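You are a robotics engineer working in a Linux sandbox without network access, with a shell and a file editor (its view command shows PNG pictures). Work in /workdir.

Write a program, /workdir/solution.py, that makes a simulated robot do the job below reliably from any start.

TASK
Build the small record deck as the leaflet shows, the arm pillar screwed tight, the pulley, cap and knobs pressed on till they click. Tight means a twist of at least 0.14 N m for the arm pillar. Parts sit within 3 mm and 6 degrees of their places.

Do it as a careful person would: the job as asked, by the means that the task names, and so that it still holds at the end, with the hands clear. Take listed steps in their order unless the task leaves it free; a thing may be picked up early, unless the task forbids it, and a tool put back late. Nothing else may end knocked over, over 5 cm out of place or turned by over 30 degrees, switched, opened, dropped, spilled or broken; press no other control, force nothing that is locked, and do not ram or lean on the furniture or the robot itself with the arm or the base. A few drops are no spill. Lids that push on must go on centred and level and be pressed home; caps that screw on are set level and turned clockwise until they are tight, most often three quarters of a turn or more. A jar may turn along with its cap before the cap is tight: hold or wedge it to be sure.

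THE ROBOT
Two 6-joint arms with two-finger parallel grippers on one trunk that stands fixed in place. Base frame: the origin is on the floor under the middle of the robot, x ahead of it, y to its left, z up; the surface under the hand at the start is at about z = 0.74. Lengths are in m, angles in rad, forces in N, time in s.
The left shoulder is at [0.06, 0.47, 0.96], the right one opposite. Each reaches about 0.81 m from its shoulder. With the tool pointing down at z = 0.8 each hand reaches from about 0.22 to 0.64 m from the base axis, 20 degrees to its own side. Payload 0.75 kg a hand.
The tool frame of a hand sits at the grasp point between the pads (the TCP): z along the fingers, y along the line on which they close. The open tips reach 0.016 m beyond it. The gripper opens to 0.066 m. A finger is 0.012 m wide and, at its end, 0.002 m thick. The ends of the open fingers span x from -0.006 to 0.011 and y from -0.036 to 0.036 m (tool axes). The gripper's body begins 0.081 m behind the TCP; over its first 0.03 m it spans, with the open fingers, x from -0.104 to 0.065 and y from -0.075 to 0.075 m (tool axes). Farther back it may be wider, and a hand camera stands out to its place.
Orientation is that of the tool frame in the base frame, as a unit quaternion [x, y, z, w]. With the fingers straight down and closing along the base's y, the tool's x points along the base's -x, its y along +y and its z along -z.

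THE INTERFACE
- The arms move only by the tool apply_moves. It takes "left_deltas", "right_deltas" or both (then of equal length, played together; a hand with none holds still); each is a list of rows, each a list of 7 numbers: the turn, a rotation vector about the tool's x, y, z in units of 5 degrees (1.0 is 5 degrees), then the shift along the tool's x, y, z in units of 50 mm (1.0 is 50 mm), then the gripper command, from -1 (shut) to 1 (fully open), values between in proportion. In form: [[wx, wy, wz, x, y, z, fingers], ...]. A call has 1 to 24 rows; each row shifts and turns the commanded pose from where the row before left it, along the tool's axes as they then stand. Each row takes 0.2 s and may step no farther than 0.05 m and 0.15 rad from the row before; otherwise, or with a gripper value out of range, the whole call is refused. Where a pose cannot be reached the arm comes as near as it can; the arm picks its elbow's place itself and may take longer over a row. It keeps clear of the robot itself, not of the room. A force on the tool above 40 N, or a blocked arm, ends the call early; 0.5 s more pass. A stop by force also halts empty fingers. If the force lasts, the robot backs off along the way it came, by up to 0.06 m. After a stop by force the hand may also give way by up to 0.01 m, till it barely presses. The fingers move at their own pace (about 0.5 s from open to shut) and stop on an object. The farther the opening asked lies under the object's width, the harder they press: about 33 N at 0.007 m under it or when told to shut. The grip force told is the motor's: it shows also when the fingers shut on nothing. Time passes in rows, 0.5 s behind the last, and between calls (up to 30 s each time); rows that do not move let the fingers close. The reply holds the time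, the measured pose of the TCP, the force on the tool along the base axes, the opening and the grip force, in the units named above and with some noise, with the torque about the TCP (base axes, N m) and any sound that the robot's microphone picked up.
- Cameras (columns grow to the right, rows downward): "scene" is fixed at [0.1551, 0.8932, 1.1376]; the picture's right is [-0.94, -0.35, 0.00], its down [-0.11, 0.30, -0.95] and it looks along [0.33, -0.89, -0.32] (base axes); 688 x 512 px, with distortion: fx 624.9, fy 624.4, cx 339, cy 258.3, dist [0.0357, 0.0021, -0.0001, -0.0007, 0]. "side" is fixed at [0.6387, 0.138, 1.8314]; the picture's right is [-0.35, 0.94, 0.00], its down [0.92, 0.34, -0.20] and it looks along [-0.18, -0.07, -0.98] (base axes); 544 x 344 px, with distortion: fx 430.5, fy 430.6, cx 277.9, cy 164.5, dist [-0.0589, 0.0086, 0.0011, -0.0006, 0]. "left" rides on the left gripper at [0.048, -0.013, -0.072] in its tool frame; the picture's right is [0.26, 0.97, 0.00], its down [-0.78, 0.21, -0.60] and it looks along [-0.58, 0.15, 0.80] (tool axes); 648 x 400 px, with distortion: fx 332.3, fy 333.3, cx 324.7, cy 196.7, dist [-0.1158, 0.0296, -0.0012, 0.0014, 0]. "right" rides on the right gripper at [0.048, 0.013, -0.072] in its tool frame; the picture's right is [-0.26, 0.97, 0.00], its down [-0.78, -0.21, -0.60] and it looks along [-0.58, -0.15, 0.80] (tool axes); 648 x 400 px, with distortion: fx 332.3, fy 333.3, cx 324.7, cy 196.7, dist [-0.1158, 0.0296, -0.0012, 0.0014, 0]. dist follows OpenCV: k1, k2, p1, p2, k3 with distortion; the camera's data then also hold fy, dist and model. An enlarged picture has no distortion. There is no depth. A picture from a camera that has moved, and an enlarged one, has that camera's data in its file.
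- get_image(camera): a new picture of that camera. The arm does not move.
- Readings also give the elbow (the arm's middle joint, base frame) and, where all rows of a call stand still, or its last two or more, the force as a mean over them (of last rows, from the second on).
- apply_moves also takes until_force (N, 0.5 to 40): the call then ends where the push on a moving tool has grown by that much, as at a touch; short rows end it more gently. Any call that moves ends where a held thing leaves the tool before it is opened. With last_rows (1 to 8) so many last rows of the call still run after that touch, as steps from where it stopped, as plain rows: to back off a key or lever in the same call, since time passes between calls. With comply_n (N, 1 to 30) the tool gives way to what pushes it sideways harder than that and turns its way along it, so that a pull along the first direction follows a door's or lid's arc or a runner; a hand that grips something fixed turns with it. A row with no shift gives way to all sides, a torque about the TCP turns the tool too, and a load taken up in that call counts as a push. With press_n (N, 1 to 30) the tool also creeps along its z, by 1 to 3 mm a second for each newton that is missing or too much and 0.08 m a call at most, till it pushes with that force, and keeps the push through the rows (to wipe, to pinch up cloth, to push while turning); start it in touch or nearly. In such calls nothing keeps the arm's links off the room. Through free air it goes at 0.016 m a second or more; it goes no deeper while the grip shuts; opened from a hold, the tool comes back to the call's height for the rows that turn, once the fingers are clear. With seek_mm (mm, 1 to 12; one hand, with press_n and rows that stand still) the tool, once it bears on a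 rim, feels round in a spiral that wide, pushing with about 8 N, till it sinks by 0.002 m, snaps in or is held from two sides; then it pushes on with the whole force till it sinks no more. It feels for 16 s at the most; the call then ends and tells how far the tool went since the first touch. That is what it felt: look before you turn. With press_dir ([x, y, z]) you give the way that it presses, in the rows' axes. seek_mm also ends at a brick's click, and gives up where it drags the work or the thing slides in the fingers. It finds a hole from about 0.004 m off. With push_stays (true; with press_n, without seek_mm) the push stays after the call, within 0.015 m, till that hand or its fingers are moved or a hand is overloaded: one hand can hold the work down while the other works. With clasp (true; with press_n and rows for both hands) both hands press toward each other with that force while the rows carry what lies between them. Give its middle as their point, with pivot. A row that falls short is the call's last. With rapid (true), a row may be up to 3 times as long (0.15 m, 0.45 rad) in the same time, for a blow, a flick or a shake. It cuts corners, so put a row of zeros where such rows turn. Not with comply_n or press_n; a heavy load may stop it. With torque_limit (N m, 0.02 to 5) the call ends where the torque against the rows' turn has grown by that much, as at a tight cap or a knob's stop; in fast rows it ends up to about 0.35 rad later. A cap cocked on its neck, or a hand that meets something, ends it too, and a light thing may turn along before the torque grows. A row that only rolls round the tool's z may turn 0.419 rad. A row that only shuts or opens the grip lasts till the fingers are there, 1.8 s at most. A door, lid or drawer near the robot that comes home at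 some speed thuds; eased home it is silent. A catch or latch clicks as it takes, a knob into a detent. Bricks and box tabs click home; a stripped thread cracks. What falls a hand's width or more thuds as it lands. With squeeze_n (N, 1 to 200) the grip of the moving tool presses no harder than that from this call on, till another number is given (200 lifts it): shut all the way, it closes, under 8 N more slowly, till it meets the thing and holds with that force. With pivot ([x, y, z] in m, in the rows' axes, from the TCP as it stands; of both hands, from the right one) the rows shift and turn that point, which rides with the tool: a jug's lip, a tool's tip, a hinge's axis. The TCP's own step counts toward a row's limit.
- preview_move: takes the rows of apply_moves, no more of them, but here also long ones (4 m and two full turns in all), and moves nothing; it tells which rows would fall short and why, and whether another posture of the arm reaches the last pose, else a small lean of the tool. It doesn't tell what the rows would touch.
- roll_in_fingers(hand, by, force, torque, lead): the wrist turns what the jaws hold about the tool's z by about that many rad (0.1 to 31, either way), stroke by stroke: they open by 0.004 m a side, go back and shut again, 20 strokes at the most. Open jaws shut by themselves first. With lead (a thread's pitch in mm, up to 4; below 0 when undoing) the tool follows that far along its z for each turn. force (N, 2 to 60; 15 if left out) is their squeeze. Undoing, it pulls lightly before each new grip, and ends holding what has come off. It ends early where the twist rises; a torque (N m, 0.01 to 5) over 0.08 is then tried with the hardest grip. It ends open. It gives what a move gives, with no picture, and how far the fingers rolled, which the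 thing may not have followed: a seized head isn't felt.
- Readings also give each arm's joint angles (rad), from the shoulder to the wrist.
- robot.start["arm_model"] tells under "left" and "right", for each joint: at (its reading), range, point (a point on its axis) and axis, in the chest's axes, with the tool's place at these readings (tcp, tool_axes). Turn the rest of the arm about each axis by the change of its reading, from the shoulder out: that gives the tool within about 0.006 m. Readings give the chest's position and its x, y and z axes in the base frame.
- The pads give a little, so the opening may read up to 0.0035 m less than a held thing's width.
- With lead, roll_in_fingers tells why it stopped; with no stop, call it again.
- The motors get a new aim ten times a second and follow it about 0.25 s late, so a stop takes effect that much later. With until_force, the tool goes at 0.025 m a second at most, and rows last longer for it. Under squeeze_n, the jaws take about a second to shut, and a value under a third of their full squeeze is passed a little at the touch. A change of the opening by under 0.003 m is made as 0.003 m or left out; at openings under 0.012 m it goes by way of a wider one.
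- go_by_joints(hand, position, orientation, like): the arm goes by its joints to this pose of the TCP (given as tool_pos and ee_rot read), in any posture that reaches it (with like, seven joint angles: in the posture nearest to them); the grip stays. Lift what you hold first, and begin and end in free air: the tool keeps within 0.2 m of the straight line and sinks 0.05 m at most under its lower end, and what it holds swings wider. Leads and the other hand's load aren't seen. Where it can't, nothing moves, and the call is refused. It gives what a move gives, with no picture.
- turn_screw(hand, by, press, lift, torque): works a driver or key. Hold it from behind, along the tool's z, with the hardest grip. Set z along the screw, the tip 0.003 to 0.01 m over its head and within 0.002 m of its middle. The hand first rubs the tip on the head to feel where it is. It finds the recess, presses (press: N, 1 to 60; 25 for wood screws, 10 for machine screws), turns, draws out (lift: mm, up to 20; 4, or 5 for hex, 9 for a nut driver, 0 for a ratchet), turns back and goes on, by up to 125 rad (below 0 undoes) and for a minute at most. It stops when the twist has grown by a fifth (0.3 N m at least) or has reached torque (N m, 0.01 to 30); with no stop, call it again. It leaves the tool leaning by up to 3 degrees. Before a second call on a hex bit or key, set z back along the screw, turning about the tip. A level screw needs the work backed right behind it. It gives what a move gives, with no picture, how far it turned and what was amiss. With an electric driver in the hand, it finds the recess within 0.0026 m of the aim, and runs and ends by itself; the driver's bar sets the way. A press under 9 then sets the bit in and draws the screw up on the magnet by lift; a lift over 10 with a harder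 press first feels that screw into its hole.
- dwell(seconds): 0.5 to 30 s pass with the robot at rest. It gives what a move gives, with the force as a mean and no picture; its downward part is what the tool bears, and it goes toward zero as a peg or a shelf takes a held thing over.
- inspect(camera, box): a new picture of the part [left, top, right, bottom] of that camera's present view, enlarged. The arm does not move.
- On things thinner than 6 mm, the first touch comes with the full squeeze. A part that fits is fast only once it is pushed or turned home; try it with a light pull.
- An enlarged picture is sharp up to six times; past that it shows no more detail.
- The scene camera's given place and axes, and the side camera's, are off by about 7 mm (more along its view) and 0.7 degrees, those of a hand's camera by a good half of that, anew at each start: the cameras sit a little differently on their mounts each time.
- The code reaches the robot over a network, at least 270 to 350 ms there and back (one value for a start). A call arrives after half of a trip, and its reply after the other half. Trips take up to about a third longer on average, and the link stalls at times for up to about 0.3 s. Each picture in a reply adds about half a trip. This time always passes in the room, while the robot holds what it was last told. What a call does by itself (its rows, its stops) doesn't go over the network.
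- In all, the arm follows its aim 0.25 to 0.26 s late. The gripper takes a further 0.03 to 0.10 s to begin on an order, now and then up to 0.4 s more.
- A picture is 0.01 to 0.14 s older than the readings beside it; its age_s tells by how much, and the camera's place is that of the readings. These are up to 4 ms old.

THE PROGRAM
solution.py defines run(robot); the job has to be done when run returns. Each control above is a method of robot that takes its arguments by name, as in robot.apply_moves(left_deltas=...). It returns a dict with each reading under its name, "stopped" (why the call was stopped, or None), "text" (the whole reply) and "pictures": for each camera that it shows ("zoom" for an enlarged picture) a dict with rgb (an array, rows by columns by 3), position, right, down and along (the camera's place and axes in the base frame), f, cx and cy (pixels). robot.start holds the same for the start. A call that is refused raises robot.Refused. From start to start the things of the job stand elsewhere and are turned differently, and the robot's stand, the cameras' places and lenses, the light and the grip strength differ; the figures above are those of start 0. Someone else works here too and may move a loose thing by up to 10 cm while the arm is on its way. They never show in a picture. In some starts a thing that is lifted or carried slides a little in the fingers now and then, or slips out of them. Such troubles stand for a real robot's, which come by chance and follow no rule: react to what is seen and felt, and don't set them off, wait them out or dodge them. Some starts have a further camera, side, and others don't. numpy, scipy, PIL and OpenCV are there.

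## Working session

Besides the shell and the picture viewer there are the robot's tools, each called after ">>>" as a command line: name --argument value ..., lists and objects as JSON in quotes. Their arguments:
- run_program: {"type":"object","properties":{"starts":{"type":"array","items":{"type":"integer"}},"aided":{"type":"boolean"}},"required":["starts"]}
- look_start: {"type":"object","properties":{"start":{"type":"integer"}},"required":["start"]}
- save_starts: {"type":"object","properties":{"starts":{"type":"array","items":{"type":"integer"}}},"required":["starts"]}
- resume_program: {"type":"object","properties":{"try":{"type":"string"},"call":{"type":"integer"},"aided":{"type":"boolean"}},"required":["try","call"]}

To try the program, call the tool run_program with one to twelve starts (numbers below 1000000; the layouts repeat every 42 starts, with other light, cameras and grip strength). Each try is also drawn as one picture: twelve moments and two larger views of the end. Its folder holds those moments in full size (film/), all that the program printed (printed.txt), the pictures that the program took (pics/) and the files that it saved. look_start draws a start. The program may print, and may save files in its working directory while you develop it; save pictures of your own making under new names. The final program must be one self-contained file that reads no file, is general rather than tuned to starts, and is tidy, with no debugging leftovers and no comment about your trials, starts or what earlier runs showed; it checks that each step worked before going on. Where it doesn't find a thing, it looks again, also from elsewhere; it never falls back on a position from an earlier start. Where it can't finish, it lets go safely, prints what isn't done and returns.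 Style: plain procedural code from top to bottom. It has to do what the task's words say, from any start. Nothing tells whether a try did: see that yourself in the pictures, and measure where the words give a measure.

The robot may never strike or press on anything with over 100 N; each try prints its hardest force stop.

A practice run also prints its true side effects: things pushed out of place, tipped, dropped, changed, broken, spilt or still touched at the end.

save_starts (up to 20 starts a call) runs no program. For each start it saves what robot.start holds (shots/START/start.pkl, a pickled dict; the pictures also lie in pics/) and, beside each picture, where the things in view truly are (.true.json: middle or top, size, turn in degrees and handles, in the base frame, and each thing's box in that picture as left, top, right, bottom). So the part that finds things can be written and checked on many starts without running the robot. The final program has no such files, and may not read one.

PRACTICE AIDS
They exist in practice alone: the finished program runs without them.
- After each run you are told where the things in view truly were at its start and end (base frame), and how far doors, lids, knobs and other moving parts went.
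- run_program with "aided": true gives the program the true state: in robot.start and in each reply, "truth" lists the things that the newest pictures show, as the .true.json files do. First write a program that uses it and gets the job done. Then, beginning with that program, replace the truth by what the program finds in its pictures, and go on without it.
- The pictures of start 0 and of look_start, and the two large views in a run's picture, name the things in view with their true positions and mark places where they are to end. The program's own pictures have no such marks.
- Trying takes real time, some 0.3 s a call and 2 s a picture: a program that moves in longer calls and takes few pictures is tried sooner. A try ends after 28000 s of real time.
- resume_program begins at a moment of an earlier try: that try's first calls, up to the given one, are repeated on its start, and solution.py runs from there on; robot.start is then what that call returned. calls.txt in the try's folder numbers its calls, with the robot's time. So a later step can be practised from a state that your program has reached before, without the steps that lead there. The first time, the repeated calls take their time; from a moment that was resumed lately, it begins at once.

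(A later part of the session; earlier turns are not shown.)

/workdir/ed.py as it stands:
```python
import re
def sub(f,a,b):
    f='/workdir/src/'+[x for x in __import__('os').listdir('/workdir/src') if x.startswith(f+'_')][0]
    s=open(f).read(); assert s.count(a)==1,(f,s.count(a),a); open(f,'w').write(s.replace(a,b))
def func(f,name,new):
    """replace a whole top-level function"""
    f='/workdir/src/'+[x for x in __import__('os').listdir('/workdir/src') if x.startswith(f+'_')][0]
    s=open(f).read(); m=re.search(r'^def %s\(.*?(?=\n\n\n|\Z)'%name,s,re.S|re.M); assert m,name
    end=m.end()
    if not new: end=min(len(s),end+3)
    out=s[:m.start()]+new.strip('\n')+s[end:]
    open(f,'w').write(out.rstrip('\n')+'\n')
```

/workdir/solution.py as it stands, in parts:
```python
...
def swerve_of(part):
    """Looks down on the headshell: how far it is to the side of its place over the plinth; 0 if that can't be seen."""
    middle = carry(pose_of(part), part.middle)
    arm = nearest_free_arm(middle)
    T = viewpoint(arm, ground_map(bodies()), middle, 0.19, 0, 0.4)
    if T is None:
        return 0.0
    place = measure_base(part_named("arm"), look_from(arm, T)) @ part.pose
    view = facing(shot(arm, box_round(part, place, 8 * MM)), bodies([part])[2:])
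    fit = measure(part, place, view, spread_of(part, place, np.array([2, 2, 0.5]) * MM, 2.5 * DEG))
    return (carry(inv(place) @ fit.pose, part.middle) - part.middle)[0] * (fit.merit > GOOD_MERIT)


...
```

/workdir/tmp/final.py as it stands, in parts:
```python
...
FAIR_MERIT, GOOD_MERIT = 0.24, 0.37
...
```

>>> run_program --starts '[352490,618306,80,858695]' --aided true

```text
start 352490: the program ran to its end; ended at 2138 s after 1043 calls; force stops 0; side effects: none; picture: runs/055_start352490/film.png
truly, at the start (base frame, m): deck plinth middle [0.548, -0.043, 0.776], turned -162.0 degrees; idler wheel middle [0.369, 0.345, 0.746], turned -110.0 degrees; platter spindle middle [0.459, 0.375, 0.754], turned 0.0 degrees; deck platter middle [0.626, 0.232, 0.767], turned 90.0 degrees; record weight middle [0.378, -0.401, 0.758], turned 127.0 degrees; arm rest middle [0.48, -0.425, 0.776], turned -90.0 degrees; tone arm middle [0.563, -0.285, 0.77], turned -90.0 degrees; counterweight middle [0.58, -0.358, 0.762], turned 79.0 degrees; headshell middle [0.578, -0.406, 0.76], turned -2.0 degrees; motor pulley middle [0.357, -0.15, 0.747], turned 13.0 degrees; arm pillar middle [0.508, -0.389, 0.763], turned 30.0 degrees; pivot cap middle [0.473, -0.33, 0.757], turned -69.0 degrees; deck knob middle [0.377, -0.214, 0.758], turned 130.0 degrees; deck knob middle [0.437, -0.377, 0.758], turned 106.0 degrees; record deck parts board middle [0.525, -0.09, 0.756], turned -90.0 degrees
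truly, at the end (base frame, m): deck plinth middle [0.546, -0.046, 0.776], turned -162.0 degrees; idler wheel middle [0.624, -0.072, 0.795], turned -51.0 degrees; platter spindle middle [0.572, -0.046, 0.799], turned 141.0 degrees; deck platter middle [0.573, -0.046, 0.807], turned 77.0 degrees; record weight middle [0.573, -0.045, 0.832], turned -155.0 degrees; arm rest middle [0.44, -0.059, 0.798], turned 18.0 degrees; tone arm middle [0.452, -0.095, 0.818], turned -162.0 degrees; counterweight middle [0.471, -0.155, 0.818], turned -162.0 degrees; headshell middle [0.428, -0.021, 0.814], turned -162.0 degrees; arm pillar middle [0.463, -0.13, 0.811], turned -112.0 degrees; pivot cap middle [0.463, -0.13, 0.833], turned -51.0 degrees; deck knob middle [0.635, 0.061, 0.796], turned 93.0 degrees; deck knob middle [0.468, 0.013, 0.796], turned -165.0 degrees
counterweight: the arm was stopped
The record deck is built.

start 618306: the program ran to its end; ended at 2083 s after 1004 calls; force stops 0; side effects: none; picture: runs/055_start618306/film.png
truly, at the start (base frame, m): deck plinth middle [0.464, -0.034, 0.776], turned -168.0 degrees; idler wheel middle [0.359, 0.188, 0.753], turned 163.0 degrees; platter spindle middle [0.38, 0.337, 0.775], turned 134.0 degrees; deck platter middle [0.557, 0.254, 0.767], turned 110.0 degrees; record weight middle [0.603, -0.398, 0.758], turned -162.0 degrees; arm rest middle [0.468, -0.41, 0.776], turned -91.0 degrees; tone arm middle [0.554, -0.272, 0.77], turned -91.0 degrees; counterweight middle [0.571, -0.334, 0.762], turned 95.0 degrees; headshell middle [0.519, -0.413, 0.76], turned 39.0 degrees; motor pulley middle [0.416, 0.122, 0.757], turned -91.0 degrees; arm pillar middle [0.666, -0.361, 0.763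], turned -117.0 degrees; pivot cap middle [0.648, -0.316, 0.757], turned -25.0 degrees; deck knob middle [0.366, -0.229, 0.758], turned -129.0 degrees; deck knob middle [0.38, -0.404, 0.758], turned 144.0 degrees; record deck parts board middle [0.521, -0.076, 0.756], turned -91.0 degrees
truly, at the end (base frame, m): deck plinth middle [0.465, -0.034, 0.776], turned -168.0 degrees; idler wheel middle [0.539, -0.068, 0.795], turned -74.0 degrees; deck platter middle [0.491, -0.036, 0.807], turned 71.0 degrees; record weight middle [0.491, -0.036, 0.832], turned -131.0 degrees; arm rest middle [0.358, -0.036, 0.798], turned 12.0 degrees; tone arm middle [0.366, -0.073, 0.818], turned -169.0 degrees; counterweight middle [0.378, -0.134, 0.818], turned -169.0 degrees; headshell middle [0.352, 0.003, 0.814], turned -169.0 degrees; motor pulley middle [0.543, -0.04, 0.795], turned -140.0 degrees; arm pillar middle [0.374, -0.11, 0.811], turned 106.0 degrees; pivot cap middle [0.374, -0.11, 0.833], turned 16.0 degrees; deck knob middle [0.563, 0.064, 0.796], turned 53.0 degrees; deck knob middle [0.393, 0.033, 0.796], turned -108.0 degrees
platter: the arm was stopped
platter: it is not on its seat
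The record deck is built.

start 80: the program ran to its end; ended at 1719 s after 873 calls; force stops 0; side effects: none; picture: runs/055_start80/film.png
truly, at the start (base frame, m): deck plinth middle [0.465, -0.04, 0.776], turned -90.0 degrees; idler wheel middle [0.369, 0.181, 0.756], turned -109.0 degrees; platter spindle middle [0.339, 0.272, 0.764], turned -92.0 degrees; deck platter middle [0.554, 0.229, 0.767], turned 161.0 degrees; record weight middle [0.585, -0.351, 0.758], turned 59.0 degrees; arm rest middle [0.43, -0.375, 0.776], turned -90.0 degrees; tone arm middle [0.513, -0.235, 0.77], turned -90.0 degrees; counterweight middle [0.495, -0.305, 0.762], turned -90.0 degrees; headshell middle [0.623, -0.277, 0.76], turned -94.0 degrees; motor pulley middle [0.335, -0.114, 0.757], turned -123.0 degrees; arm pillar middle [0.419, -0.301, 0.763], turned 26.0 degrees; pivot cap middle [0.537, -0.278, 0.757], turned -36.0 degrees; deck knob middle [0.33, -0.08, 0.758], turned 5.0 degrees; deck knob middle [0.344, -0.355, 0.758], turned 101.0 degrees; record deck parts board middle [0.475, -0.04, 0.756], turned -90.0 degrees
truly, at the end (base frame, m): deck plinth middle [0.46, -0.043, 0.776], turned -92.0 degrees; idler wheel middle [0.512, 0.021, 0.795], turned -51.0 degrees; platter spindle middle [0.469, -0.019, 0.799], turned -149.0 degrees; deck platter middle [0.47, -0.019, 0.807], turned 99.0 degrees; record weight middle [0.47, -0.019, 0.832], turned 97.0 degrees; arm rest middle [0.436, -0.148, 0.798], turned -93.0 degrees; tone arm middle [0.474, -0.149, 0.818], turned -92.0 degrees; counterweight middle [0.536, -0.151, 0.818], turned -92.0 degrees; headshell middle [0.396, -0.147, 0.814], turned -92.0 degrees; arm pillar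 middle [0.511, -0.15, 0.811], turned -124.0 degrees; pivot cap middle [0.511, -0.15, 0.833], turned -18.0 degrees; deck knob middle [0.39, 0.077, 0.796], turned 3.0 degrees; deck knob middle [0.378, -0.096, 0.796], turned 128.0 degrees
spindle: it is held the wrong way round
The record deck is built.

start 858695: the program ran to its end; ended at 1618 s after 831 calls; force stops 0; side effects: none; picture: runs/055_start858695/film.png
truly, at the start (base frame, m): deck plinth middle [0.465, -0.04, 0.776], turned -90.0 degrees; idler wheel middle [0.375, 0.249, 0.756], turned -88.0 degrees; platter spindle middle [0.326, 0.288, 0.785], turned 83.0 degrees; deck platter middle [0.515, 0.257, 0.767], turned -94.0 degrees; record weight middle [0.632, -0.34, 0.758], turned -83.0 degrees; arm rest middle [0.43, -0.375, 0.776], turned -90.0 degrees; tone arm middle [0.513, -0.235, 0.77], turned -90.0 degrees; counterweight middle [0.515, -0.357, 0.762], turned -117.0 degrees; headshell middle [0.379, -0.366, 0.76], turned -149.0 degrees; motor pulley middle [0.612, -0.085, 0.757], turned 35.0 degrees; arm pillar middle [0.573, -0.357, 0.763], turned -104.0 degrees; pivot cap middle [0.568, -0.285, 0.757], turned -176.0 degrees; deck knob middle [0.304, 0.042, 0.753], turned 102.0 degrees; deck knob middle [0.366, -0.261, 0.758], turned 120.0 degrees; record deck parts board middle [0.475, -0.04, 0.756], turned -90.0 degrees
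truly, at the end (base frame, m): deck plinth middle [0.464, -0.041, 0.776], turned -90.0 degrees; idler wheel middle [0.513, 0.025, 0.795], turned -18.0 degrees; platter spindle middle [0.472, -0.016, 0.799], turned 134.0 degrees; deck platter middle [0.472, -0.016, 0.807], turned -74.0 degrees; record weight middle [0.472, -0.015, 0.832], turned -12.0 degrees; arm rest middle [0.443, -0.145, 0.798], turned -91.0 degrees; tone arm middle [0.481, -0.146, 0.818], turned -91.0 degrees; counterweight middle [0.543, -0.146, 0.818], turned -91.0 degrees; headshell middle [0.403, -0.145, 0.814], turned -90.0 degrees; motor pulley middle [0.487, 0.035, 0.795], turned 67.0 degrees; arm pillar middle [0.518, -0.146, 0.811], turned -112.0 degrees; pivot cap middle [0.518, -0.146, 0.833], turned -155.0 degrees; deck knob middle [0.39, 0.077, 0.796], turned 118.0 degrees; deck knob middle [0.384, -0.096, 0.796], turned 140.0 degrees
The record deck is built.
```

```bash
cd /workdir; python3 final.py; for r in runs/055_*; do echo == $r; grep -E "pins|FLIPPED|SWERVE|PROVOKE|shove|SETBACK|examine spindle|heard.*pop" $r/log.txt | cut -c1-150; done
```

```text
2785 lines; unused: [] longest 139
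== runs/055_start352490
 240  747 #136 examine spindle merit 0.70 edge 0.82 n 560 at [462.1  373.27 753.77] axis [0.01 1.   0.  ] 
 240  747 #137 pins spindle  [0.69 0.2 ]
 240  747 #138 pins spindle  [0.72 0.17]
 250  761 #148 pins spindle  [0.74 0.23]
 253  771 #151 pins spindle  [0.75 0.21]
 692 1812 #485 SETBACK plinth  counterweight: the arm was stopped
 972 2322 SWERVE 0.5 ([1.4, 1.5], 2.0)
 972 2322 PROVOKE 1
 982 2342 #720 shove headshell  [16.8   0.12  4.   -2.3   1.7 ]
 983 2344 #721 shove headshell  [28.1   0.29  2.4  -1.7   0.5 ]
 989 2355 SWERVE 2.5 ([2.7, 2.7], 2.0)
 998 2368 #731 shove headshell  [16.8  -1.42 -3.6   3.    1.2 ]
 999 2368 #732 shove headshell  [28.1  -1.65 -2.    2.1  -0.3 ]
1004 2377 SWERVE -1.6 ([-1.5, -1.4], -1.0)
1004 2377 PROVOKE -1
1016 2396 #745 shove headshell  [16.8   0.51 -2.5   4.5  -0.4 ]
1017 2397 #746 shove headshell  [28.1  0.6 -2.7  4.   0.5]
1023 2408 SWERVE -2.5 ([-1.5, -1.4], -2.0)
1029 2418 #753 shove headshell  [16.8  -0.84 -3.8   5.6  -0.8 ]
1030 2419 #754 shove headshell  [28.1  -0.45  1.1  -1.7   1.6 ]
1036 2429 SWERVE -1.3 ([-0.5, -0.5], 0.0)
== runs/055_start618306
 186  624 #82 examine spindle merit 0.72 edge 0.83 n 528 at [379.97 337.23 777.77] axis [-0.01  0.    1.  ] 
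 196  640 #92 pins spindle  [0.5  0.26]
 199  649 #95 pins spindle  [0.52 0.24]
 242  737 #130 SETBACK plinth  platter: the arm was stopped
 279  793 #149 SETBACK plinth  platter: it is not on its seat
 920 2249 SWERVE -0.5 ([-0.2, -0.4], -1.0)
 920 2249 PROVOKE 1
 926 2257 #642 shove headshell  [17.   -0.84  1.1  -3.2   0.7 ]
 927 2258 #643 shove headshell  [28.1  -0.96 -0.1  -1.2   1.5 ]
 932 2262 SWERVE 2.6 ([2.9, 2.7], 1.0)
 941 2271 #654 shove headshell  [17.    0.04 -5.4   8.5   0.7 ]
 942 2272 #655 shove headshell  [28.1   0.23 -6.2  10.    1.2 ]
 947 2277 SWERVE 0.4 ([0.8, 0.5], -1.0)
 947 2277 PROVOKE -1
 957 2287 #667 shove headshell  [17.   -0.17  1.4  -1.7   1.3 ]
 958 2289 #668 shove headshell  [28.1   0.02 -0.3   0.7   1.3 ]
 962 2294 SWERVE -3.0 ([-2.2, -2.4], -1.0)
 971 2302 #679 shove headshell  [17.    0.42  1.4  -3.5   1.4 ]
 972 2303 #680 shove headshell  [28.1   0.57  0.9  -0.3   1.8 ]
 977 2308 SWERVE 1.0 ([2.0, 1.7], 1.0)
== runs/055_start80
 166  565 #78 examine spindle merit 0.62 edge 0.71 n 527 at [336.87 274.38 766.55] axis [ 1.   -0.03  0.  ] 
 166  565 #79 pins spindle  [0.62 0.21]
 166  565 #80 pins spindle  [0.64 0.21]
 166  565 FLIPPED ON PURPOSE
 176  580 #90 pins spindle  [0.25 0.65]
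 176  580 #91 SETBACK plinth  spindle: it is held the wrong way round
 196  651 #102 pins spindle  [0.59 0.25]
 208  674 #104 examine spindle merit 0.56 edge 0.74 n 540 at [433.86  51.22 802.3 ] axis [-0.01 -1.    0.  ] 
 208  674 #105 pins spindle  [0.6  0.26]
 208  674 #106 pins spindle  [0.58 0.31]
 220  694 #116 pins spindle  [0.56 0.22]
 223  703 #119 pins spindle  [0.61 0.21]
 804 1895 SWERVE -2.9 ([-1.8, -2.0], -1.0)
 815 1905 #589 shove headshell  [16.9   0.14  1.2   2.7   0.6 ]
 816 1906 #590 shove headshell  [28.1  0.2  2.7  2.2  0.3]
 821 1912 SWERVE 0.1 ([1.2, 1.0], -1.0)
 821 1912 PROVOKE 1
 831 1921 #602 shove headshell  [16.9  -0.94 -4.1  -3.6  -0.8 ]
 832 1923 #603 shove headshell  [28.1  -1.25 -1.6  -1.8   0.3 ]
 836 1928 SWERVE 0.0 ([2.2, 2.0], 1.0)
 836 1928 PROVOKE -1
 844 1940 #613 shove headshell  [16.1  -0.01 -4.9  -4.    0.8 ]
 845 1942 #614 shove headshell  [28.1  -0.01 -4.3  -4.8   0.3 ]
 849 1946 SWERVE -3.6 ([-2.8, -3.0], 0.0)
 858 1956 #625 shove headshell  [16.1   0.16  0.2   1.2   0.3 ]
 859 1959 #626 shove headshell  [28.1   0.71 -0.9  -1.8   0.  ]
 863 1964 SWERVE -0.2 ([1.2, 1.0], 0.0)
== runs/055_start858695
 221  680 #119 examine spindle merit 0.71 edge 0.84 n 522 at [322.45 289.93 787.75] axis [-0. -0.  1.] 
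 229  696 #127 pins spindle  [0.71 0.25]
 231  703 #130 pins spindle  [0.77 0.13]
 771 1814 SWERVE 0.0 ([1.0, 0.7], 2.0)
 771 1814 PROVOKE 1
 778 1824 #568 shove headshell  [16.4   1.28  1.1   0.5   3.4 ]
 779 1826 #569 shove headshell  [28.3   1.09  1.1   1.8   1.8 ]
 784 1833 SWERVE 2.4 ([2.0, 1.8], 1.0)
 791 1841 #578 shove headshell  [16.9  -0.02 -1.3  -0.8   1.9 ]
 792 1842 #579 shove headshell  [28.1   0.06  0.6   2.6   2.3 ]
 797 1849 SWERVE -0.3 ([-0.0, -0.2], -2.0)
 797 1849 PROVOKE -1
 803 1857 #587 shove headshell  [16.   -0.73  1.5   1.2   2.8 ]
 804 1860 #588 shove headshell  [28.1  0.  -2.5 -2.7  0.6]
 809 1866 SWERVE -4.6 ([-4.0, -4.2], -1.0)
 819 1877 #600 shove headshell  [16.9  -0.74 -5.   -4.7   0.1 ]
 820 1879 #601 shove headshell  [28.1  -0.32 -2.1  -1.2  -0.7 ]
 824 1884 SWERVE -1.1 ([-1.0, -1.2], 0.0)
```

```bash
cd /workdir && for r in runs/055_*; do echo == $r; grep -B1 "SWERVE" $r/log.txt | grep measure | cut -c1-120; done; sed -n '/^ 23[0-9] /,/^ 29[0-9] /p' runs/055_start618306/log.txt | grep -v "close \|slide " | cut -c1-200 | head -14; grep -B3 -A1 "SETBACK" runs/055_start352490/log.txt | cut -c1-220
```

```text
== runs/055_start352490
 972 2322 #711 measure headshell merit 0.67 edge 0.66 n 300 moved [-0.35 -0.23 -1.17 -2.5  -1.27  1.22] 
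 989 2355 #723 measure headshell merit 0.63 edge 0.66 n 331 moved [-1.92 -1.4  -1.01 -2.41 -2.07  1.34] 
1004 2377 #734 measure headshell merit 0.65 edge 0.65 n 317 moved [ 1.94  0.13 -0.81 -1.14 -2.11 -1.07] 
1023 2408 #748 measure headshell merit 0.66 edge 0.68 n 320 moved [ 2.94  0.23 -0.87 -2.29 -2.87 -1.9 ] 
1036 2429 #756 measure headshell merit 0.60 edge 0.65 n 318 moved [ 1.7  -0.1  -1.09 -1.99 -2.18 -0.48] 
== runs/055_start618306
 920 2249 #636 measure headshell merit 0.60 edge 0.65 n 275 moved [ 0.77 -1.09 -0.78 -0.38 -0.25 -0.53] 
 932 2262 #645 measure headshell merit 0.56 edge 0.66 n 271 moved [-2.17 -1.87 -0.53 -0.29 -0.59  0.94] 
 947 2277 #657 measure headshell merit 0.56 edge 0.62 n 271 moved [-0.04 -1.42 -0.72 -0.34 -0.19 -0.19] 
 962 2294 #670 measure headshell merit 0.54 edge 0.62 n 268 moved [ 3.27 -0.81 -0.7  -0.34 -0.2  -0.68] 
 977 2308 #682 measure headshell merit 0.56 edge 0.67 n 272 moved [-0.56 -1.65 -0.55 -0.31 -0.53  0.77] 
== runs/055_start80
 804 1895 #578 measure headshell merit 0.47 edge 0.63 n 294 moved [ 1.28  2.83 -0.48 -0.27 -0.16 -0.65] 
 821 1912 #592 measure headshell merit 0.40 edge 0.61 n 260 moved [ 1.34 -0.16 -0.59 -0.27 -0.18 -0.48] 
 836 1928 #605 measure headshell merit 0.34 edge 0.62 n 257 moved [ 1.25 -1.72 -0.67 -0.38 -0.09  1.13] 
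 849 1946 #616 measure headshell merit 0.53 edge 0.63 n 293 moved [ 1.61  3.46 -0.36 -0.48 -0.16 -0.12] 
 863 1964 #628 measure headshell merit 0.39 edge 0.62 n 260 moved [ 1.55  0.12 -0.64 -0.38 -0.08  0.44] 
== runs/055_start858695
 771 1814 #561 measure headshell merit 0.35 edge 0.63 n 261 moved [ 0.48 -1.16 -0.82 -0.85 -0.13  2.44] 
 784 1833 #571 measure headshell merit 0.41 edge 0.63 n 260 moved [ 0.37 -2.53 -0.9  -0.77 -0.1   1.1 ] 
 797 1849 #581 measure headshell merit 0.56 edge 0.67 n 298 moved [ 0.52  0.1  -0.88 -0.88 -0.08 -1.21] 
 809 1866 #590 measure headshell merit 0.63 edge 0.66 n 292 moved [ 0.63  4.49 -0.78 -0.61 -0.03 -0.55] 
 824 1884 #603 measure headshell merit 0.45 edge 0.63 n 262 moved [ 0.69  0.98 -0.89 -0.72 -0.01  0.14] 
 232  712 #121 examine platter merit 0.75 edge 0.84 n 1210 at [557.3  254.42 770.61] axis [-0.01  0.    1.  ] 
 232  713 #122 plan platter  ('left', 32, np.float64(0.24), np.float64(0.61))
 234  716 #123 measure platter merit 0.72 edge 0.85 n 326 moved [-0.01  0.18 -0.02 -0.06  0.25 -0.  ] 
 238  722 #127 closed platter  [36.5  -0.54 -0.02 -0.  ]
 241  729 #128 measure platter merit 0.73 edge 0.89 n 258 moved [-0.61  0.7  -0.26 -0.43 -0.04 -0.01] 
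 241  730 #129 measure platter merit 0.73 edge 0.89 n 259 moved [-0.62  0.7  -0.26 -0.43 -0.04 -0.03] 
 242  737   ! apply_moves stopped in row 20 (left hand): the held thing left the tool; the commanded pose is now the measured one stopped in row 20 (left hand): the held thing left the tool; the comma
 242  737 #130 SETBACK plinth  platter: the arm was stopped
 248  746 #131 plinth plinth merit 0.00 edge 0.53 n 215 moved [ 0.6   0.69  0.04  0.05 -0.02 -0.12] 
 250  748 #132 plinth plinth merit 0.00 edge 0.55 n 225 moved [-0.55 -0.23 -0.33 -0.05  0.03  0.09] 
 252  751 #133 plinth plinth merit 0.00 edge 0.65 n 259 moved [-0.23 -0.22  0.02 -0.03  0.01  0.07] 
 254  755 #134 plinth plinth merit 0.00 edge 0.00 n 0 moved [0. 0. 0. 0. 0. 0.] 
 256  758 #135 plinth plinth merit 0.00 edge 0.00 n 0 moved [0. 0. 0. 0. 0. 0.] 
 258  761 #136 plinth plinth merit 0.00 edge 0.00 n 0 moved [0. 0. 0. 0. 0. 0.] 
 689 1806 #483 close plinth  [-0.54  0.03  0.    1.42]
 690 1807 #484 closed counterweight  [22.8   0.54 -0.07  1.12]
 692 1812   ! apply_moves stopped in row 5 (right hand): the held thing left the tool; the commanded pose is now the measured one stopped in row 5 (right hand): the held thing left the tool; the commanded pose is now the
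 692 1812 #485 SETBACK plinth  counterweight: the arm was stopped
 697 1820 #486 plinth plinth merit 0.00 edge 0.80 n 153 moved [ 0.23 -0.79 -0.05 -0.04  0.02 -0.06] 
```

```bash
cd /workdir && cat > tmp/e.py <<'E'
from ed import *
sub('k','[0] * (fit.merit > GOOD_MERIT)','[0] * (fit.merit > FAIR_MERIT)')
E
PYTHONPATH=. python3 tmp/e.py; python3 final.py; python3 -m pyflakes solution.py; cp solution.py sol_056.py; cp -r src src_056; diff sol_054.py solution.py | grep -c '^[<>]'; grep -n "note(\|log(\|DEV" solution.py | grep -v "np.log" | head; rm -rf runs/05[45]*/n runs/05[45]*/pics runs/0[0-4]*/*.pkl
```

```text
2785 lines; unused: [] longest 139
79
1637:# Colours are judged against the board's green, as ranges of log(red / green), log(blue / green) and log(brightness).
python3.13: No module named pyflakes
```

>>> run_program --starts '[42120,654069,774901,397794,760695,549245,206145,273541,758436,224433]'

```text
start 42120: the program ran to its end; ended at 2299 s after 1068 calls; force stops 0; side effects: none; picture: runs/056_start42120/film.png
truly, at the start (base frame, m): deck plinth middle [0.491, 0.059, 0.776], turned 15.0 degrees; idler wheel middle [0.384, 0.311, 0.756], turned -173.0 degrees; platter spindle middle [0.362, 0.476, 0.775], turned -7.0 degrees; deck platter middle [0.544, 0.344, 0.767], turned 72.0 degrees; record weight middle [0.586, -0.248, 0.758], turned -1.0 degrees; arm rest middle [0.427, -0.277, 0.776], turned -90.0 degrees; tone arm middle [0.509, -0.137, 0.77], turned -90.0 degrees; counterweight middle [0.401, -0.154, 0.762], turned 65.0 degrees; headshell middle [0.63, -0.151, 0.76], turned -93.0 degrees; motor pulley middle [0.314, 0.238, 0.757], turned 5.0 degrees; arm pillar middle [0.35, -0.282, 0.763], turned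 -90.0 degrees; pivot cap middle [0.318, -0.161, 0.757], turned 64.0 degrees; deck knob middle [0.442, -0.317, 0.758], turned -58.0 degrees; deck knob middle [0.371, -0.212, 0.758], turned 75.0 degrees; record deck parts board middle [0.47, 0.058, 0.756], turned -90.0 degrees
truly, at the end (base frame, m): deck plinth middle [0.452, 0.091, 0.776], turned 11.0 degrees; idler wheel middle [0.378, 0.126, 0.795], turned 169.0 degrees; platter spindle middle [0.426, 0.094, 0.799], turned -56.0 degrees; deck platter middle [0.426, 0.094, 0.807], turned 14.0 degrees; record weight middle [0.426, 0.094, 0.832], turned 0.0 degrees; arm rest middle [0.559, 0.093, 0.798], turned 11.0 degrees; tone arm middle [0.551, 0.129, 0.818], turned 11.0 degrees; counterweight middle [0.539, 0.19, 0.818], turned 11.0 degrees; headshell middle [0.566, 0.053, 0.814], turned 11.0 degrees; arm pillar middle [0.544, 0.166, 0.811], turned 15.0 degrees; pivot cap middle [0.544, 0.166, 0.833], turned 85.0 degrees; deck knob middle [0.352, -0.005, 0.796], turned 33.0 degrees; deck knob middle [0.522, 0.024, 0.796], turned 37.0 degrees
arm pillar: it is no longer where it was
The record deck is built.

start 654069: the program ran to its end; ended at 1702 s after 859 calls; force stops 0; side effects: none; picture: runs/056_start654069/film.png
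truly, at the start (base frame, m): deck plinth middle [0.465, -0.04, 0.776], turned -90.0 degrees; idler wheel middle [0.306, 0.299, 0.753], turned -133.0 degrees; platter spindle middle [0.375, 0.27, 0.785], turned -135.0 degrees; deck platter middle [0.559, 0.233, 0.767], turned 164.0 degrees; record weight middle [0.631, -0.363, 0.758], turned 39.0 degrees; arm rest middle [0.43, -0.375, 0.776], turned -90.0 degrees; tone arm middle [0.513, -0.235, 0.77], turned -90.0 degrees; counterweight middle [0.566, -0.341, 0.762], turned 17.0 degrees; headshell middle [0.4, -0.265, 0.76], turned 126.0 degrees; motor pulley middle [0.305, 0.019, 0.747], turned 91.0 degrees; arm pillar middle [0.332, -0.368, 0.763], turned 5.0 degrees; pivot cap middle [0.417, -0.334, 0.757], turned 158.0 degrees; deck knob middle [0.59, -0.075, 0.758], turned -91.0 degrees; deck knob middle [0.551, -0.383, 0.758], turned -116.0 degrees; record deck parts board middle [0.475, -0.04, 0.756], turned -90.0 degrees
truly, at the end (base frame, m): deck plinth middle [0.424, -0.057, 0.776], turned -105.0 degrees; idler wheel middle [0.488, -0.007, 0.795], turned -10.0 degrees; platter spindle middle [0.438, -0.035, 0.799], turned -120.0 degrees; deck platter middle [0.439, -0.035, 0.807], turned 119.0 degrees; record weight middle [0.438, -0.035, 0.832], turned 73.0 degrees; arm rest middle [0.377, -0.154, 0.798], turned -104.0 degrees; tone arm middle [0.414, -0.164, 0.818], turned -104.0 degrees; counterweight middle [0.475, -0.179, 0.818], turned 76.0 degrees; headshell middle [0.338, -0.145, 0.814], turned -104.0 degrees; motor pulley middle [0.464, 0.01, 0.795], turned -56.0 degrees; arm pillar middle [0.45, -0.173, 0.811], turned -112.0 degrees; pivot cap middle [0.45, -0.173, 0.833], turned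 164.0 degrees; deck knob middle [0.332, -0.091, 0.796], turned -110.0 degrees; deck knob middle [0.382, 0.075, 0.796], turned -41.0 degrees
The record deck is built.

start 774901: the program ran to its end; ended at 2019 s after 977 calls; force stops 0; side effects: none; picture: runs/056_start774901/film.png
truly, at the start (base frame, m): deck plinth middle [0.489, 0.026, 0.776], turned 81.0 degrees; idler wheel middle [0.462, 0.236, 0.756], turned 170.0 degrees; platter spindle middle [0.348, 0.369, 0.785], turned -132.0 degrees; deck platter middle [0.517, 0.392, 0.767], turned -51.0 degrees; record weight middle [0.593, -0.319, 0.758], turned 2.0 degrees; arm rest middle [0.428, -0.316, 0.776], turned -90.0 degrees; tone arm middle [0.511, -0.176, 0.77], turned -90.0 degrees; counterweight middle [0.318, -0.298, 0.762], turned -134.0 degrees; headshell middle [0.505, -0.217, 0.76], turned -9.0 degrees; motor pulley middle [0.336, -0.065, 0.757], turned -76.0 degrees; arm pillar middle [0.517, -0.297, 0.763], turned 98.0 degrees; pivot cap middle [0.591, -0.242, 0.757], turned 136.0 degrees; deck knob middle [0.368, -0.383, 0.751], turned -174.0 degrees; deck knob middle [0.396, -0.325, 0.758], turned -107.0 degrees; record deck parts board middle [0.473, 0.019, 0.756], turned -90.0 degrees
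truly, at the end (base frame, m): deck plinth middle [0.489, 0.027, 0.776], turned 81.0 degrees; idler wheel middle [0.431, -0.031, 0.795], turned -169.0 degrees; platter spindle middle [0.477, 0.003, 0.799], turned -100.0 degrees; deck platter middle [0.478, 0.003, 0.807], turned -49.0 degrees; record weight middle [0.478, 0.004, 0.832], turned 53.0 degrees; arm rest middle [0.526, 0.127, 0.798], turned 80.0 degrees; tone arm middle [0.488, 0.133, 0.818], turned 81.0 degrees; counterweight middle [0.427, 0.143, 0.818], turned 81.0 degrees; headshell middle [0.565, 0.121, 0.814], turned 81.0 degrees; motor pulley middle [0.456, -0.044, 0.795], turned -40.0 degrees; arm pillar middle [0.452, 0.139, 0.811], turned -113.0 degrees; pivot cap middle [0.452, 0.139, 0.834], turned 128.0 degrees; deck knob middle [0.577, 0.069, 0.796], turned -74.0 degrees; deck knob middle [0.545, -0.101, 0.796], turned -31.0 degrees
motor pulley: it is no longer where it was
The record deck is built.

start 397794: the program ran to its end; ended at 3913 s after 1563 calls; force stops 0; side effects: none; picture: runs/056_start397794/film.png
truly, at the start (base frame, m): deck plinth middle [0.482, 0.057, 0.776], turned 113.0 degrees; idler wheel middle [0.376, 0.368, 0.756], turned 158.0 degrees; platter spindle middle [0.326, 0.43, 0.785], turned 34.0 degrees; deck platter middle [0.515, 0.325, 0.767], turned -90.0 degrees; record weight middle [0.578, -0.254, 0.758], turned -177.0 degrees; arm rest middle [0.43, -0.275, 0.776], turned -90.0 degrees; tone arm middle [0.513, -0.135, 0.77], turned -90.0 degrees; counterweight middle [0.634, -0.256, 0.762], turned -150.0 degrees; headshell middle [0.36, -0.241, 0.76], turned -146.0 degrees; motor pulley middle [0.308, 0.031, 0.747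], turned -167.0 degrees; arm pillar middle [0.535, -0.182, 0.763], turned 100.0 degrees; pivot cap middle [0.382, -0.176, 0.757], turned -76.0 degrees; deck knob middle [0.347, -0.3, 0.758], turned -49.0 degrees; deck knob middle [0.316, -0.189, 0.758], turned -174.0 degrees; record deck parts board middle [0.475, 0.06, 0.756], turned -90.0 degrees
truly, at the end (base frame, m): deck plinth middle [0.482, 0.057, 0.776], turned 112.0 degrees; idler wheel middle [0.462, -0.022, 0.795], turned -158.0 degrees; platter spindle middle [0.485, 0.031, 0.799], turned 67.0 degrees; deck platter middle [0.485, 0.031, 0.807], turned -87.0 degrees; record weight middle [0.578, -0.254, 0.758], turned -177.0 degrees; arm rest middle [0.461, 0.162, 0.798], turned -68.0 degrees; tone arm middle [0.426, 0.147, 0.818], turned 112.0 degrees; counterweight middle [0.86, -0.245, 0.752], turned -179.0 degrees; headshell middle [0.498, 0.176, 0.814], turned 111.0 degrees; arm pillar middle [0.392, 0.133, 0.811], turned -124.0 degrees; pivot cap middle [0.392, 0.133, 0.833], turned 22.0 degrees; deck knob middle [0.347, -0.3, 0.758], turned -49.0 degrees; deck knob middle [0.316, -0.189, 0.758], turned -174.0 degrees
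spindle: the arm was stopped
counterweight: no hand can bring it to its place
counterweight: no hand can bring it to its place
counterweight: no hand can bring it to its place
counterweight: no hand can bring it to its place
counterweight: no hand can bring it to its place
counterweight: no hand can bring it to its place
counterweight: no hand can bring it to its place
counterweight: no hand can bring it to its place
counterweight: no hand can bring it to its place
counterweight: no hand can bring it to its place
counterweight: no hand can bring it to its place
Not done: counterweight is not in its place; speed knob is not in its place; volume knob is not in its place; record weight is not in its place

start 760695: the program ran to its end; ended at 2328 s after 1067 calls; force stops 0; side effects: none; picture: runs/056_start760695/film.png
truly, at the start (base frame, m): deck plinth middle [0.587, -0.036, 0.776], turned -180.0 degrees; idler wheel middle [0.418, 0.352, 0.754], turned 14.0 degrees; platter spindle middle [0.495, 0.241, 0.785], turned 159.0 degrees; deck platter middle [0.64, 0.243, 0.767], turned -106.0 degrees; record weight middle [0.595, -0.362, 0.758], turned 148.0 degrees; arm rest middle [0.531, -0.359, 0.776], turned -91.0 degrees; tone arm middle [0.616, -0.22, 0.77], turned -91.0 degrees; counterweight middle [0.473, -0.335, 0.762], turned 90.0 degrees; headshell middle [0.725, -0.276, 0.76], turned -50.0 degrees; motor pulley middle [0.426, 0.172, 0.757], turned 46.0 degrees; arm pillar middle [0.513, -0.288, 0.763], turned 104.0 degrees; pivot cap middle [0.552, -0.269, 0.757], turned 30.0 degrees; deck knob middle [0.456, -0.198, 0.758], turned -169.0 degrees; deck knob middle [0.422, -0.331, 0.758], turned -177.0 degrees; record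 deck parts board middle [0.58, -0.025, 0.756], turned -91.0 degrees
truly, at the end (base frame, m): deck plinth middle [0.563, -0.047, 0.776], turned 180.0 degrees; idler wheel middle [0.629, -0.095, 0.795], turned 159.0 degrees; platter spindle middle [0.588, -0.055, 0.799], turned -132.0 degrees; deck platter middle [0.588, -0.055, 0.807], turned -117.0 degrees; record weight middle [0.595, -0.362, 0.758], turned 148.0 degrees; arm rest middle [0.458, -0.026, 0.798], turned 0.0 degrees; tone arm middle [0.458, -0.064, 0.818], turned 180.0 degrees; counterweight middle [0.458, -0.126, 0.818], turned 180.0 degrees; headshell middle [0.458, 0.014, 0.814], turned -179.0 degrees; motor pulley middle [0.638, -0.069, 0.795], turned 64.0 degrees; arm pillar middle [0.458, -0.101, 0.811], turned 162.0 degrees; pivot cap middle [0.458, -0.101, 0.833], turned 50.0 degrees; deck knob middle [0.456, -0.198, 0.758], turned -169.0 degrees; deck knob middle [0.422, -0.331, 0.758], turned -177.0 degrees
arm rest: the plinth is not where it was
arm pillar: no hand can bring it to its place
speed knob: no hand can bring it to its place
speed knob: no hand can bring it to its place
speed knob: no hand can bring it to its place
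speed knob: no hand can bring it to its place
speed knob: no hand can bring it to its place
speed knob: no hand can bring it to its place
speed knob: no hand can bring it to its place
speed knob: no hand can bring it to its place
speed knob: no hand can bring it to its place
speed knob: no hand can bring it to its place
speed knob: no hand can bring it to its place
Not done: speed knob is not in its place; volume knob is not in its place; record weight is not in its place

start 549245: the program ran to its end; ended at 1877 s after 909 calls; force stops 0; side effects: none; picture: runs/056_start549245/film.png
truly, at the start (base frame, m): deck plinth middle [0.561, -0.019, 0.776], turned -173.0 degrees; idler wheel middle [0.36, 0.252, 0.754], turned -116.0 degrees; platter spindle middle [0.368, 0.338, 0.785], turned -60.0 degrees; deck platter middle [0.577, 0.343, 0.767], turned 157.0 degrees; record weight middle [0.482, -0.247, 0.758], turned -60.0 degrees; arm rest middle [0.48, -0.325, 0.776], turned -90.0 degrees; tone arm middle [0.563, -0.185, 0.77], turned -90.0 degrees; counterweight middle [0.433, -0.2, 0.762], turned -88.0 degrees; headshell middle [0.554, -0.3, 0.76], turned -42.0 degrees; motor pulley middle [0.576, 0.165, 0.757], turned 4.0 degrees; arm pillar middle [0.668, -0.259, 0.763], turned 53.0 degrees; pivot cap middle [0.386, -0.292, 0.757], turned 26.0 degrees; deck knob middle [0.673, -0.37, 0.758], turned -14.0 degrees; deck knob middle [0.635, -0.331, 0.758], turned 76.0 degrees; record deck parts board middle [0.525, 0.01, 0.756], turned -90.0 degrees
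truly, at the end (base frame, m): deck plinth middle [0.56, -0.022, 0.776], turned -172.0 degrees; idler wheel middle [0.632, -0.061, 0.795], turned 94.0 degrees; platter spindle middle [0.586, -0.026, 0.799], turned 89.0 degrees; deck platter middle [0.586, -0.026, 0.807], turned 156.0 degrees; record weight middle [0.587, -0.026, 0.832], turned -10.0 degrees; arm rest middle [0.453, -0.017, 0.798], turned -172.0 degrees; tone arm middle [0.458, -0.054, 0.818], turned -171.0 degrees; counterweight middle [0.468, -0.116, 0.818], turned 9.0 degrees; headshell middle [0.446, 0.023, 0.814], turned -171.0 degrees; motor pulley middle [0.638, -0.033, 0.795], turned 41.0 degrees; arm pillar middle [0.464, -0.091, 0.811], turned -150.0 degrees; pivot cap middle [0.464, -0.091, 0.833], turned 34.0 degrees; deck knob middle [0.493, 0.049, 0.796], turned 25.0 degrees; deck knob middle [0.665, 0.069, 0.796], turned 96.0 degrees
The record deck is built.

start 206145: the program ran to its end; ended at 1886 s after 946 calls; force stops 0; side effects: none; picture: runs/056_start206145/film.png
truly, at the start (base frame, m): deck plinth middle [0.415, -0.09, 0.776], turned -90.0 degrees; idler wheel middle [0.288, 0.299, 0.756], turned -20.0 degrees; platter spindle middle [0.348, 0.296, 0.785], turned -155.0 degrees; deck platter middle [0.511, 0.235, 0.767], turned 1.0 degrees; record weight middle [0.58, -0.434, 0.758], turned -112.0 degrees; arm rest middle [0.38, -0.425, 0.776], turned -90.0 degrees; tone arm middle [0.463, -0.285, 0.77], turned -90.0 degrees; counterweight middle [0.319, -0.318, 0.762], turned 64.0 degrees; headshell middle [0.28, -0.434, 0.76], turned -163.0 degrees; motor pulley middle [0.528, 0.088, 0.757], turned -16.0 degrees; arm pillar middle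 [0.527, -0.422, 0.763], turned -84.0 degrees; pivot cap middle [0.412, -0.367, 0.757], turned -2.0 degrees; deck knob middle [0.605, -0.087, 0.751], turned -64.0 degrees; deck knob middle [0.567, -0.338, 0.758], turned -24.0 degrees; record deck parts board middle [0.425, -0.09, 0.756], turned -90.0 degrees
truly, at the end (base frame, m): deck plinth middle [0.412, -0.092, 0.776], turned -91.0 degrees; idler wheel middle [0.462, -0.028, 0.795], turned -111.0 degrees; platter spindle middle [0.421, -0.067, 0.799], turned -127.0 degrees; deck platter middle [0.42, -0.067, 0.807], turned -71.0 degrees; record weight middle [0.421, -0.067, 0.832], turned -34.0 degrees; arm rest middle [0.389, -0.197, 0.798], turned -91.0 degrees; tone arm middle [0.427, -0.198, 0.818], turned -91.0 degrees; counterweight middle [0.49, -0.199, 0.818], turned 89.0 degrees; headshell middle [0.349, -0.197, 0.814], turned -91.0 degrees; motor pulley middle [0.436, -0.018, 0.795], turned -30.0 degrees; arm pillar middle [0.464, -0.199, 0.811], turned -56.0 degrees; pivot cap middle [0.464, -0.199, 0.833], turned 26.0 degrees; deck knob middle [0.331, -0.146, 0.796], turned -119.0 degrees; deck knob middle [0.34, 0.027, 0.796], turned 26.0 degrees
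motor pulley: the fingers have missed it
The record deck is built.

start 273541: the program ran to its end; ended at 1778 s after 902 calls; force stops 0; side effects: none; picture: runs/056_start273541/film.png
truly, at the start (base frame, m): deck plinth middle [0.429, 0.023, 0.776], turned -4.0 degrees; idler wheel middle [0.325, 0.288, 0.756], turned -44.0 degrees; platter spindle middle [0.357, 0.395, 0.785], turned -176.0 degrees; deck platter middle [0.545, 0.375, 0.767], turned 58.0 degrees; record weight middle [0.51, -0.318, 0.758], turned -135.0 degrees; arm rest middle [0.444, -0.318, 0.776], turned -88.0 degrees; tone arm middle [0.521, -0.175, 0.77], turned -88.0 degrees; counterweight middle [0.407, -0.235, 0.762], turned -170.0 degrees; headshell middle [0.399, -0.294, 0.76], turned 117.0 degrees; motor pulley middle [0.615, 0.21, 0.757], turned -177.0 degrees; arm pillar middle [0.588, -0.257, 0.763], turned 20.0 degrees; pivot cap middle [0.537, -0.238, 0.757], turned -171.0 degrees; deck knob middle [0.371, -0.339, 0.758], turned -15.0 degrees; deck knob middle [0.467, -0.245, 0.758], turned 107.0 degrees; record deck parts board middle [0.475, 0.018, 0.756], turned -88.0 degrees
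truly, at the end (base frame, m): deck plinth middle [0.428, 0.025, 0.776], turned -3.0 degrees; platter spindle middle [0.403, 0.035, 0.799], turned 139.0 degrees; deck platter middle [0.403, 0.034, 0.807], turned 15.0 degrees; record weight middle [0.403, 0.035, 0.832], turned -98.0 degrees; arm rest middle [0.531, 0.0, 0.798], turned 177.0 degrees; tone arm middle [0.533, 0.038, 0.818], turned -4.0 degrees; counterweight middle [0.537, 0.099, 0.818], turned 176.0 degrees; headshell middle [0.527, -0.04, 0.814], turned -4.0 degrees; arm pillar middle [0.535, 0.075, 0.811], turned 170.0 degrees; pivot cap middle [0.535, 0.075, 0.833], turned 138.0 degrees; deck knob middle [0.307, -0.043, 0.796], turned 25.0 degrees; deck knob middle [0.479, -0.058, 0.796], turned 124.0 degrees
The record deck is built.

start 758436: the program ran to its end; ended at 1781 s after 893 calls; force stops 0; side effects: none; picture: runs/056_start758436/film.png
truly, at the start (base frame, m): deck plinth middle [0.487, -0.008, 0.776], turned -160.0 degrees; idler wheel middle [0.307, 0.376, 0.754], turned -104.0 degrees; platter spindle middle [0.359, 0.248, 0.785], turned 160.0 degrees; deck platter middle [0.522, 0.313, 0.767], turned 60.0 degrees; record weight middle [0.622, -0.233, 0.758], turned 126.0 degrees; arm rest middle [0.434, -0.321, 0.776], turned -89.0 degrees; tone arm middle [0.515, -0.18, 0.77], turned -89.0 degrees; counterweight middle [0.407, -0.214, 0.762], turned -156.0 degrees; headshell middle [0.603, -0.305, 0.76], turned -69.0 degrees; motor pulley middle [0.361, 0.179, 0.757], turned 28.0 degrees; arm pillar middle [0.51, -0.295, 0.763], turned -171.0 degrees; pivot cap middle [0.557, -0.268, 0.757], turned 42.0 degrees; deck knob middle [0.346,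 -0.359, 0.758], turned -60.0 degrees; deck knob middle [0.326, -0.315, 0.758], turned 117.0 degrees; record deck parts board middle [0.475, 0.015, 0.756], turned -89.0 degrees
truly, at the end (base frame, m): deck plinth middle [0.492, 0.002, 0.776], turned -163.0 degrees; idler wheel middle [0.569, -0.025, 0.795], turned -10.0 degrees; platter spindle middle [0.518, 0.002, 0.799], turned 96.0 degrees; deck platter middle [0.518, 0.001, 0.807], turned -14.0 degrees; record weight middle [0.519, 0.002, 0.832], turned 152.0 degrees; arm rest middle [0.386, -0.01, 0.798], turned 17.0 degrees; tone arm middle [0.397, -0.046, 0.818], turned -162.0 degrees; counterweight middle [0.416, -0.105, 0.818], turned -162.0 degrees; headshell middle [0.373, 0.028, 0.814], turned -163.0 degrees; motor pulley middle [0.571, 0.004, 0.795], turned 134.0 degrees; arm pillar middle [0.408, -0.082, 0.811], turned 141.0 degrees; pivot cap middle [0.408, -0.082, 0.833], turned 69.0 degrees; deck knob middle [0.582, 0.108, 0.796], turned -74.0 degrees; deck knob middle [0.415, 0.062, 0.796], turned -156.0 degrees
The record deck is built.

start 224433: the program ran to its end; ended at 2155 s after 1058 calls; force stops 0; side effects: none; picture: runs/056_start224433/film.png
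truly, at the start (base frame, m): deck plinth middle [0.492, -0.076, 0.776], turned 104.0 degrees; idler wheel middle [0.359, 0.336, 0.746], turned 101.0 degrees; platter spindle middle [0.363, 0.187, 0.785], turned 44.0 degrees; deck platter middle [0.521, 0.227, 0.767], turned -2.0 degrees; record weight middle [0.56, -0.354, 0.758], turned 16.0 degrees; arm rest middle [0.43, -0.425, 0.776], turned -90.0 degrees; tone arm middle [0.513, -0.285, 0.77], turned -90.0 degrees; counterweight middle [0.39, -0.315, 0.762], turned -78.0 degrees; headshell middle [0.402, -0.366, 0.76], turned 66.0 degrees; motor pulley middle [0.329, -0.129, 0.757], turned -46.0 degrees; arm pillar middle [0.627, -0.368, 0.763], turned 168.0 degrees; pivot cap middle [0.32, -0.325, 0.757], turned -48.0 degrees; deck knob middle [0.3, -0.078, 0.751], turned 79.0 degrees; deck knob middle [0.316, -0.395, 0.758], turned 64.0 degrees; record deck parts board middle [0.475, -0.09, 0.756], turned -90.0 degrees
truly, at the end (base frame, m): deck plinth middle [0.492, -0.076, 0.776], turned 103.0 degrees; platter spindle middle [0.49, -0.102, 0.799], turned -31.0 degrees; deck platter middle [0.491, -0.102, 0.807], turned -9.0 degrees; record weight middle [0.49, -0.102, 0.832], turned 50.0 degrees; arm rest middle [0.487, 0.031, 0.798], turned 104.0 degrees; tone arm middle [0.45, 0.023, 0.818], turned 104.0 degrees; counterweight middle [0.39, 0.008, 0.818], turned -76.0 degrees; headshell middle [0.526, 0.042, 0.814], turned 104.0 degrees; motor pulley middle [0.488, -0.154, 0.795], turned -64.0 degrees; arm pillar middle [0.414, 0.014, 0.811], turned 173.0 degrees; pivot cap middle [0.414, 0.014, 0.833], turned -106.0 degrees; deck knob middle [0.557, -0.003, 0.796], turned -113.0 degrees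; deck knob middle [0.592, -0.172, 0.796], turned 167.0 degrees
headshell: it did not go on
The record deck is built.
```

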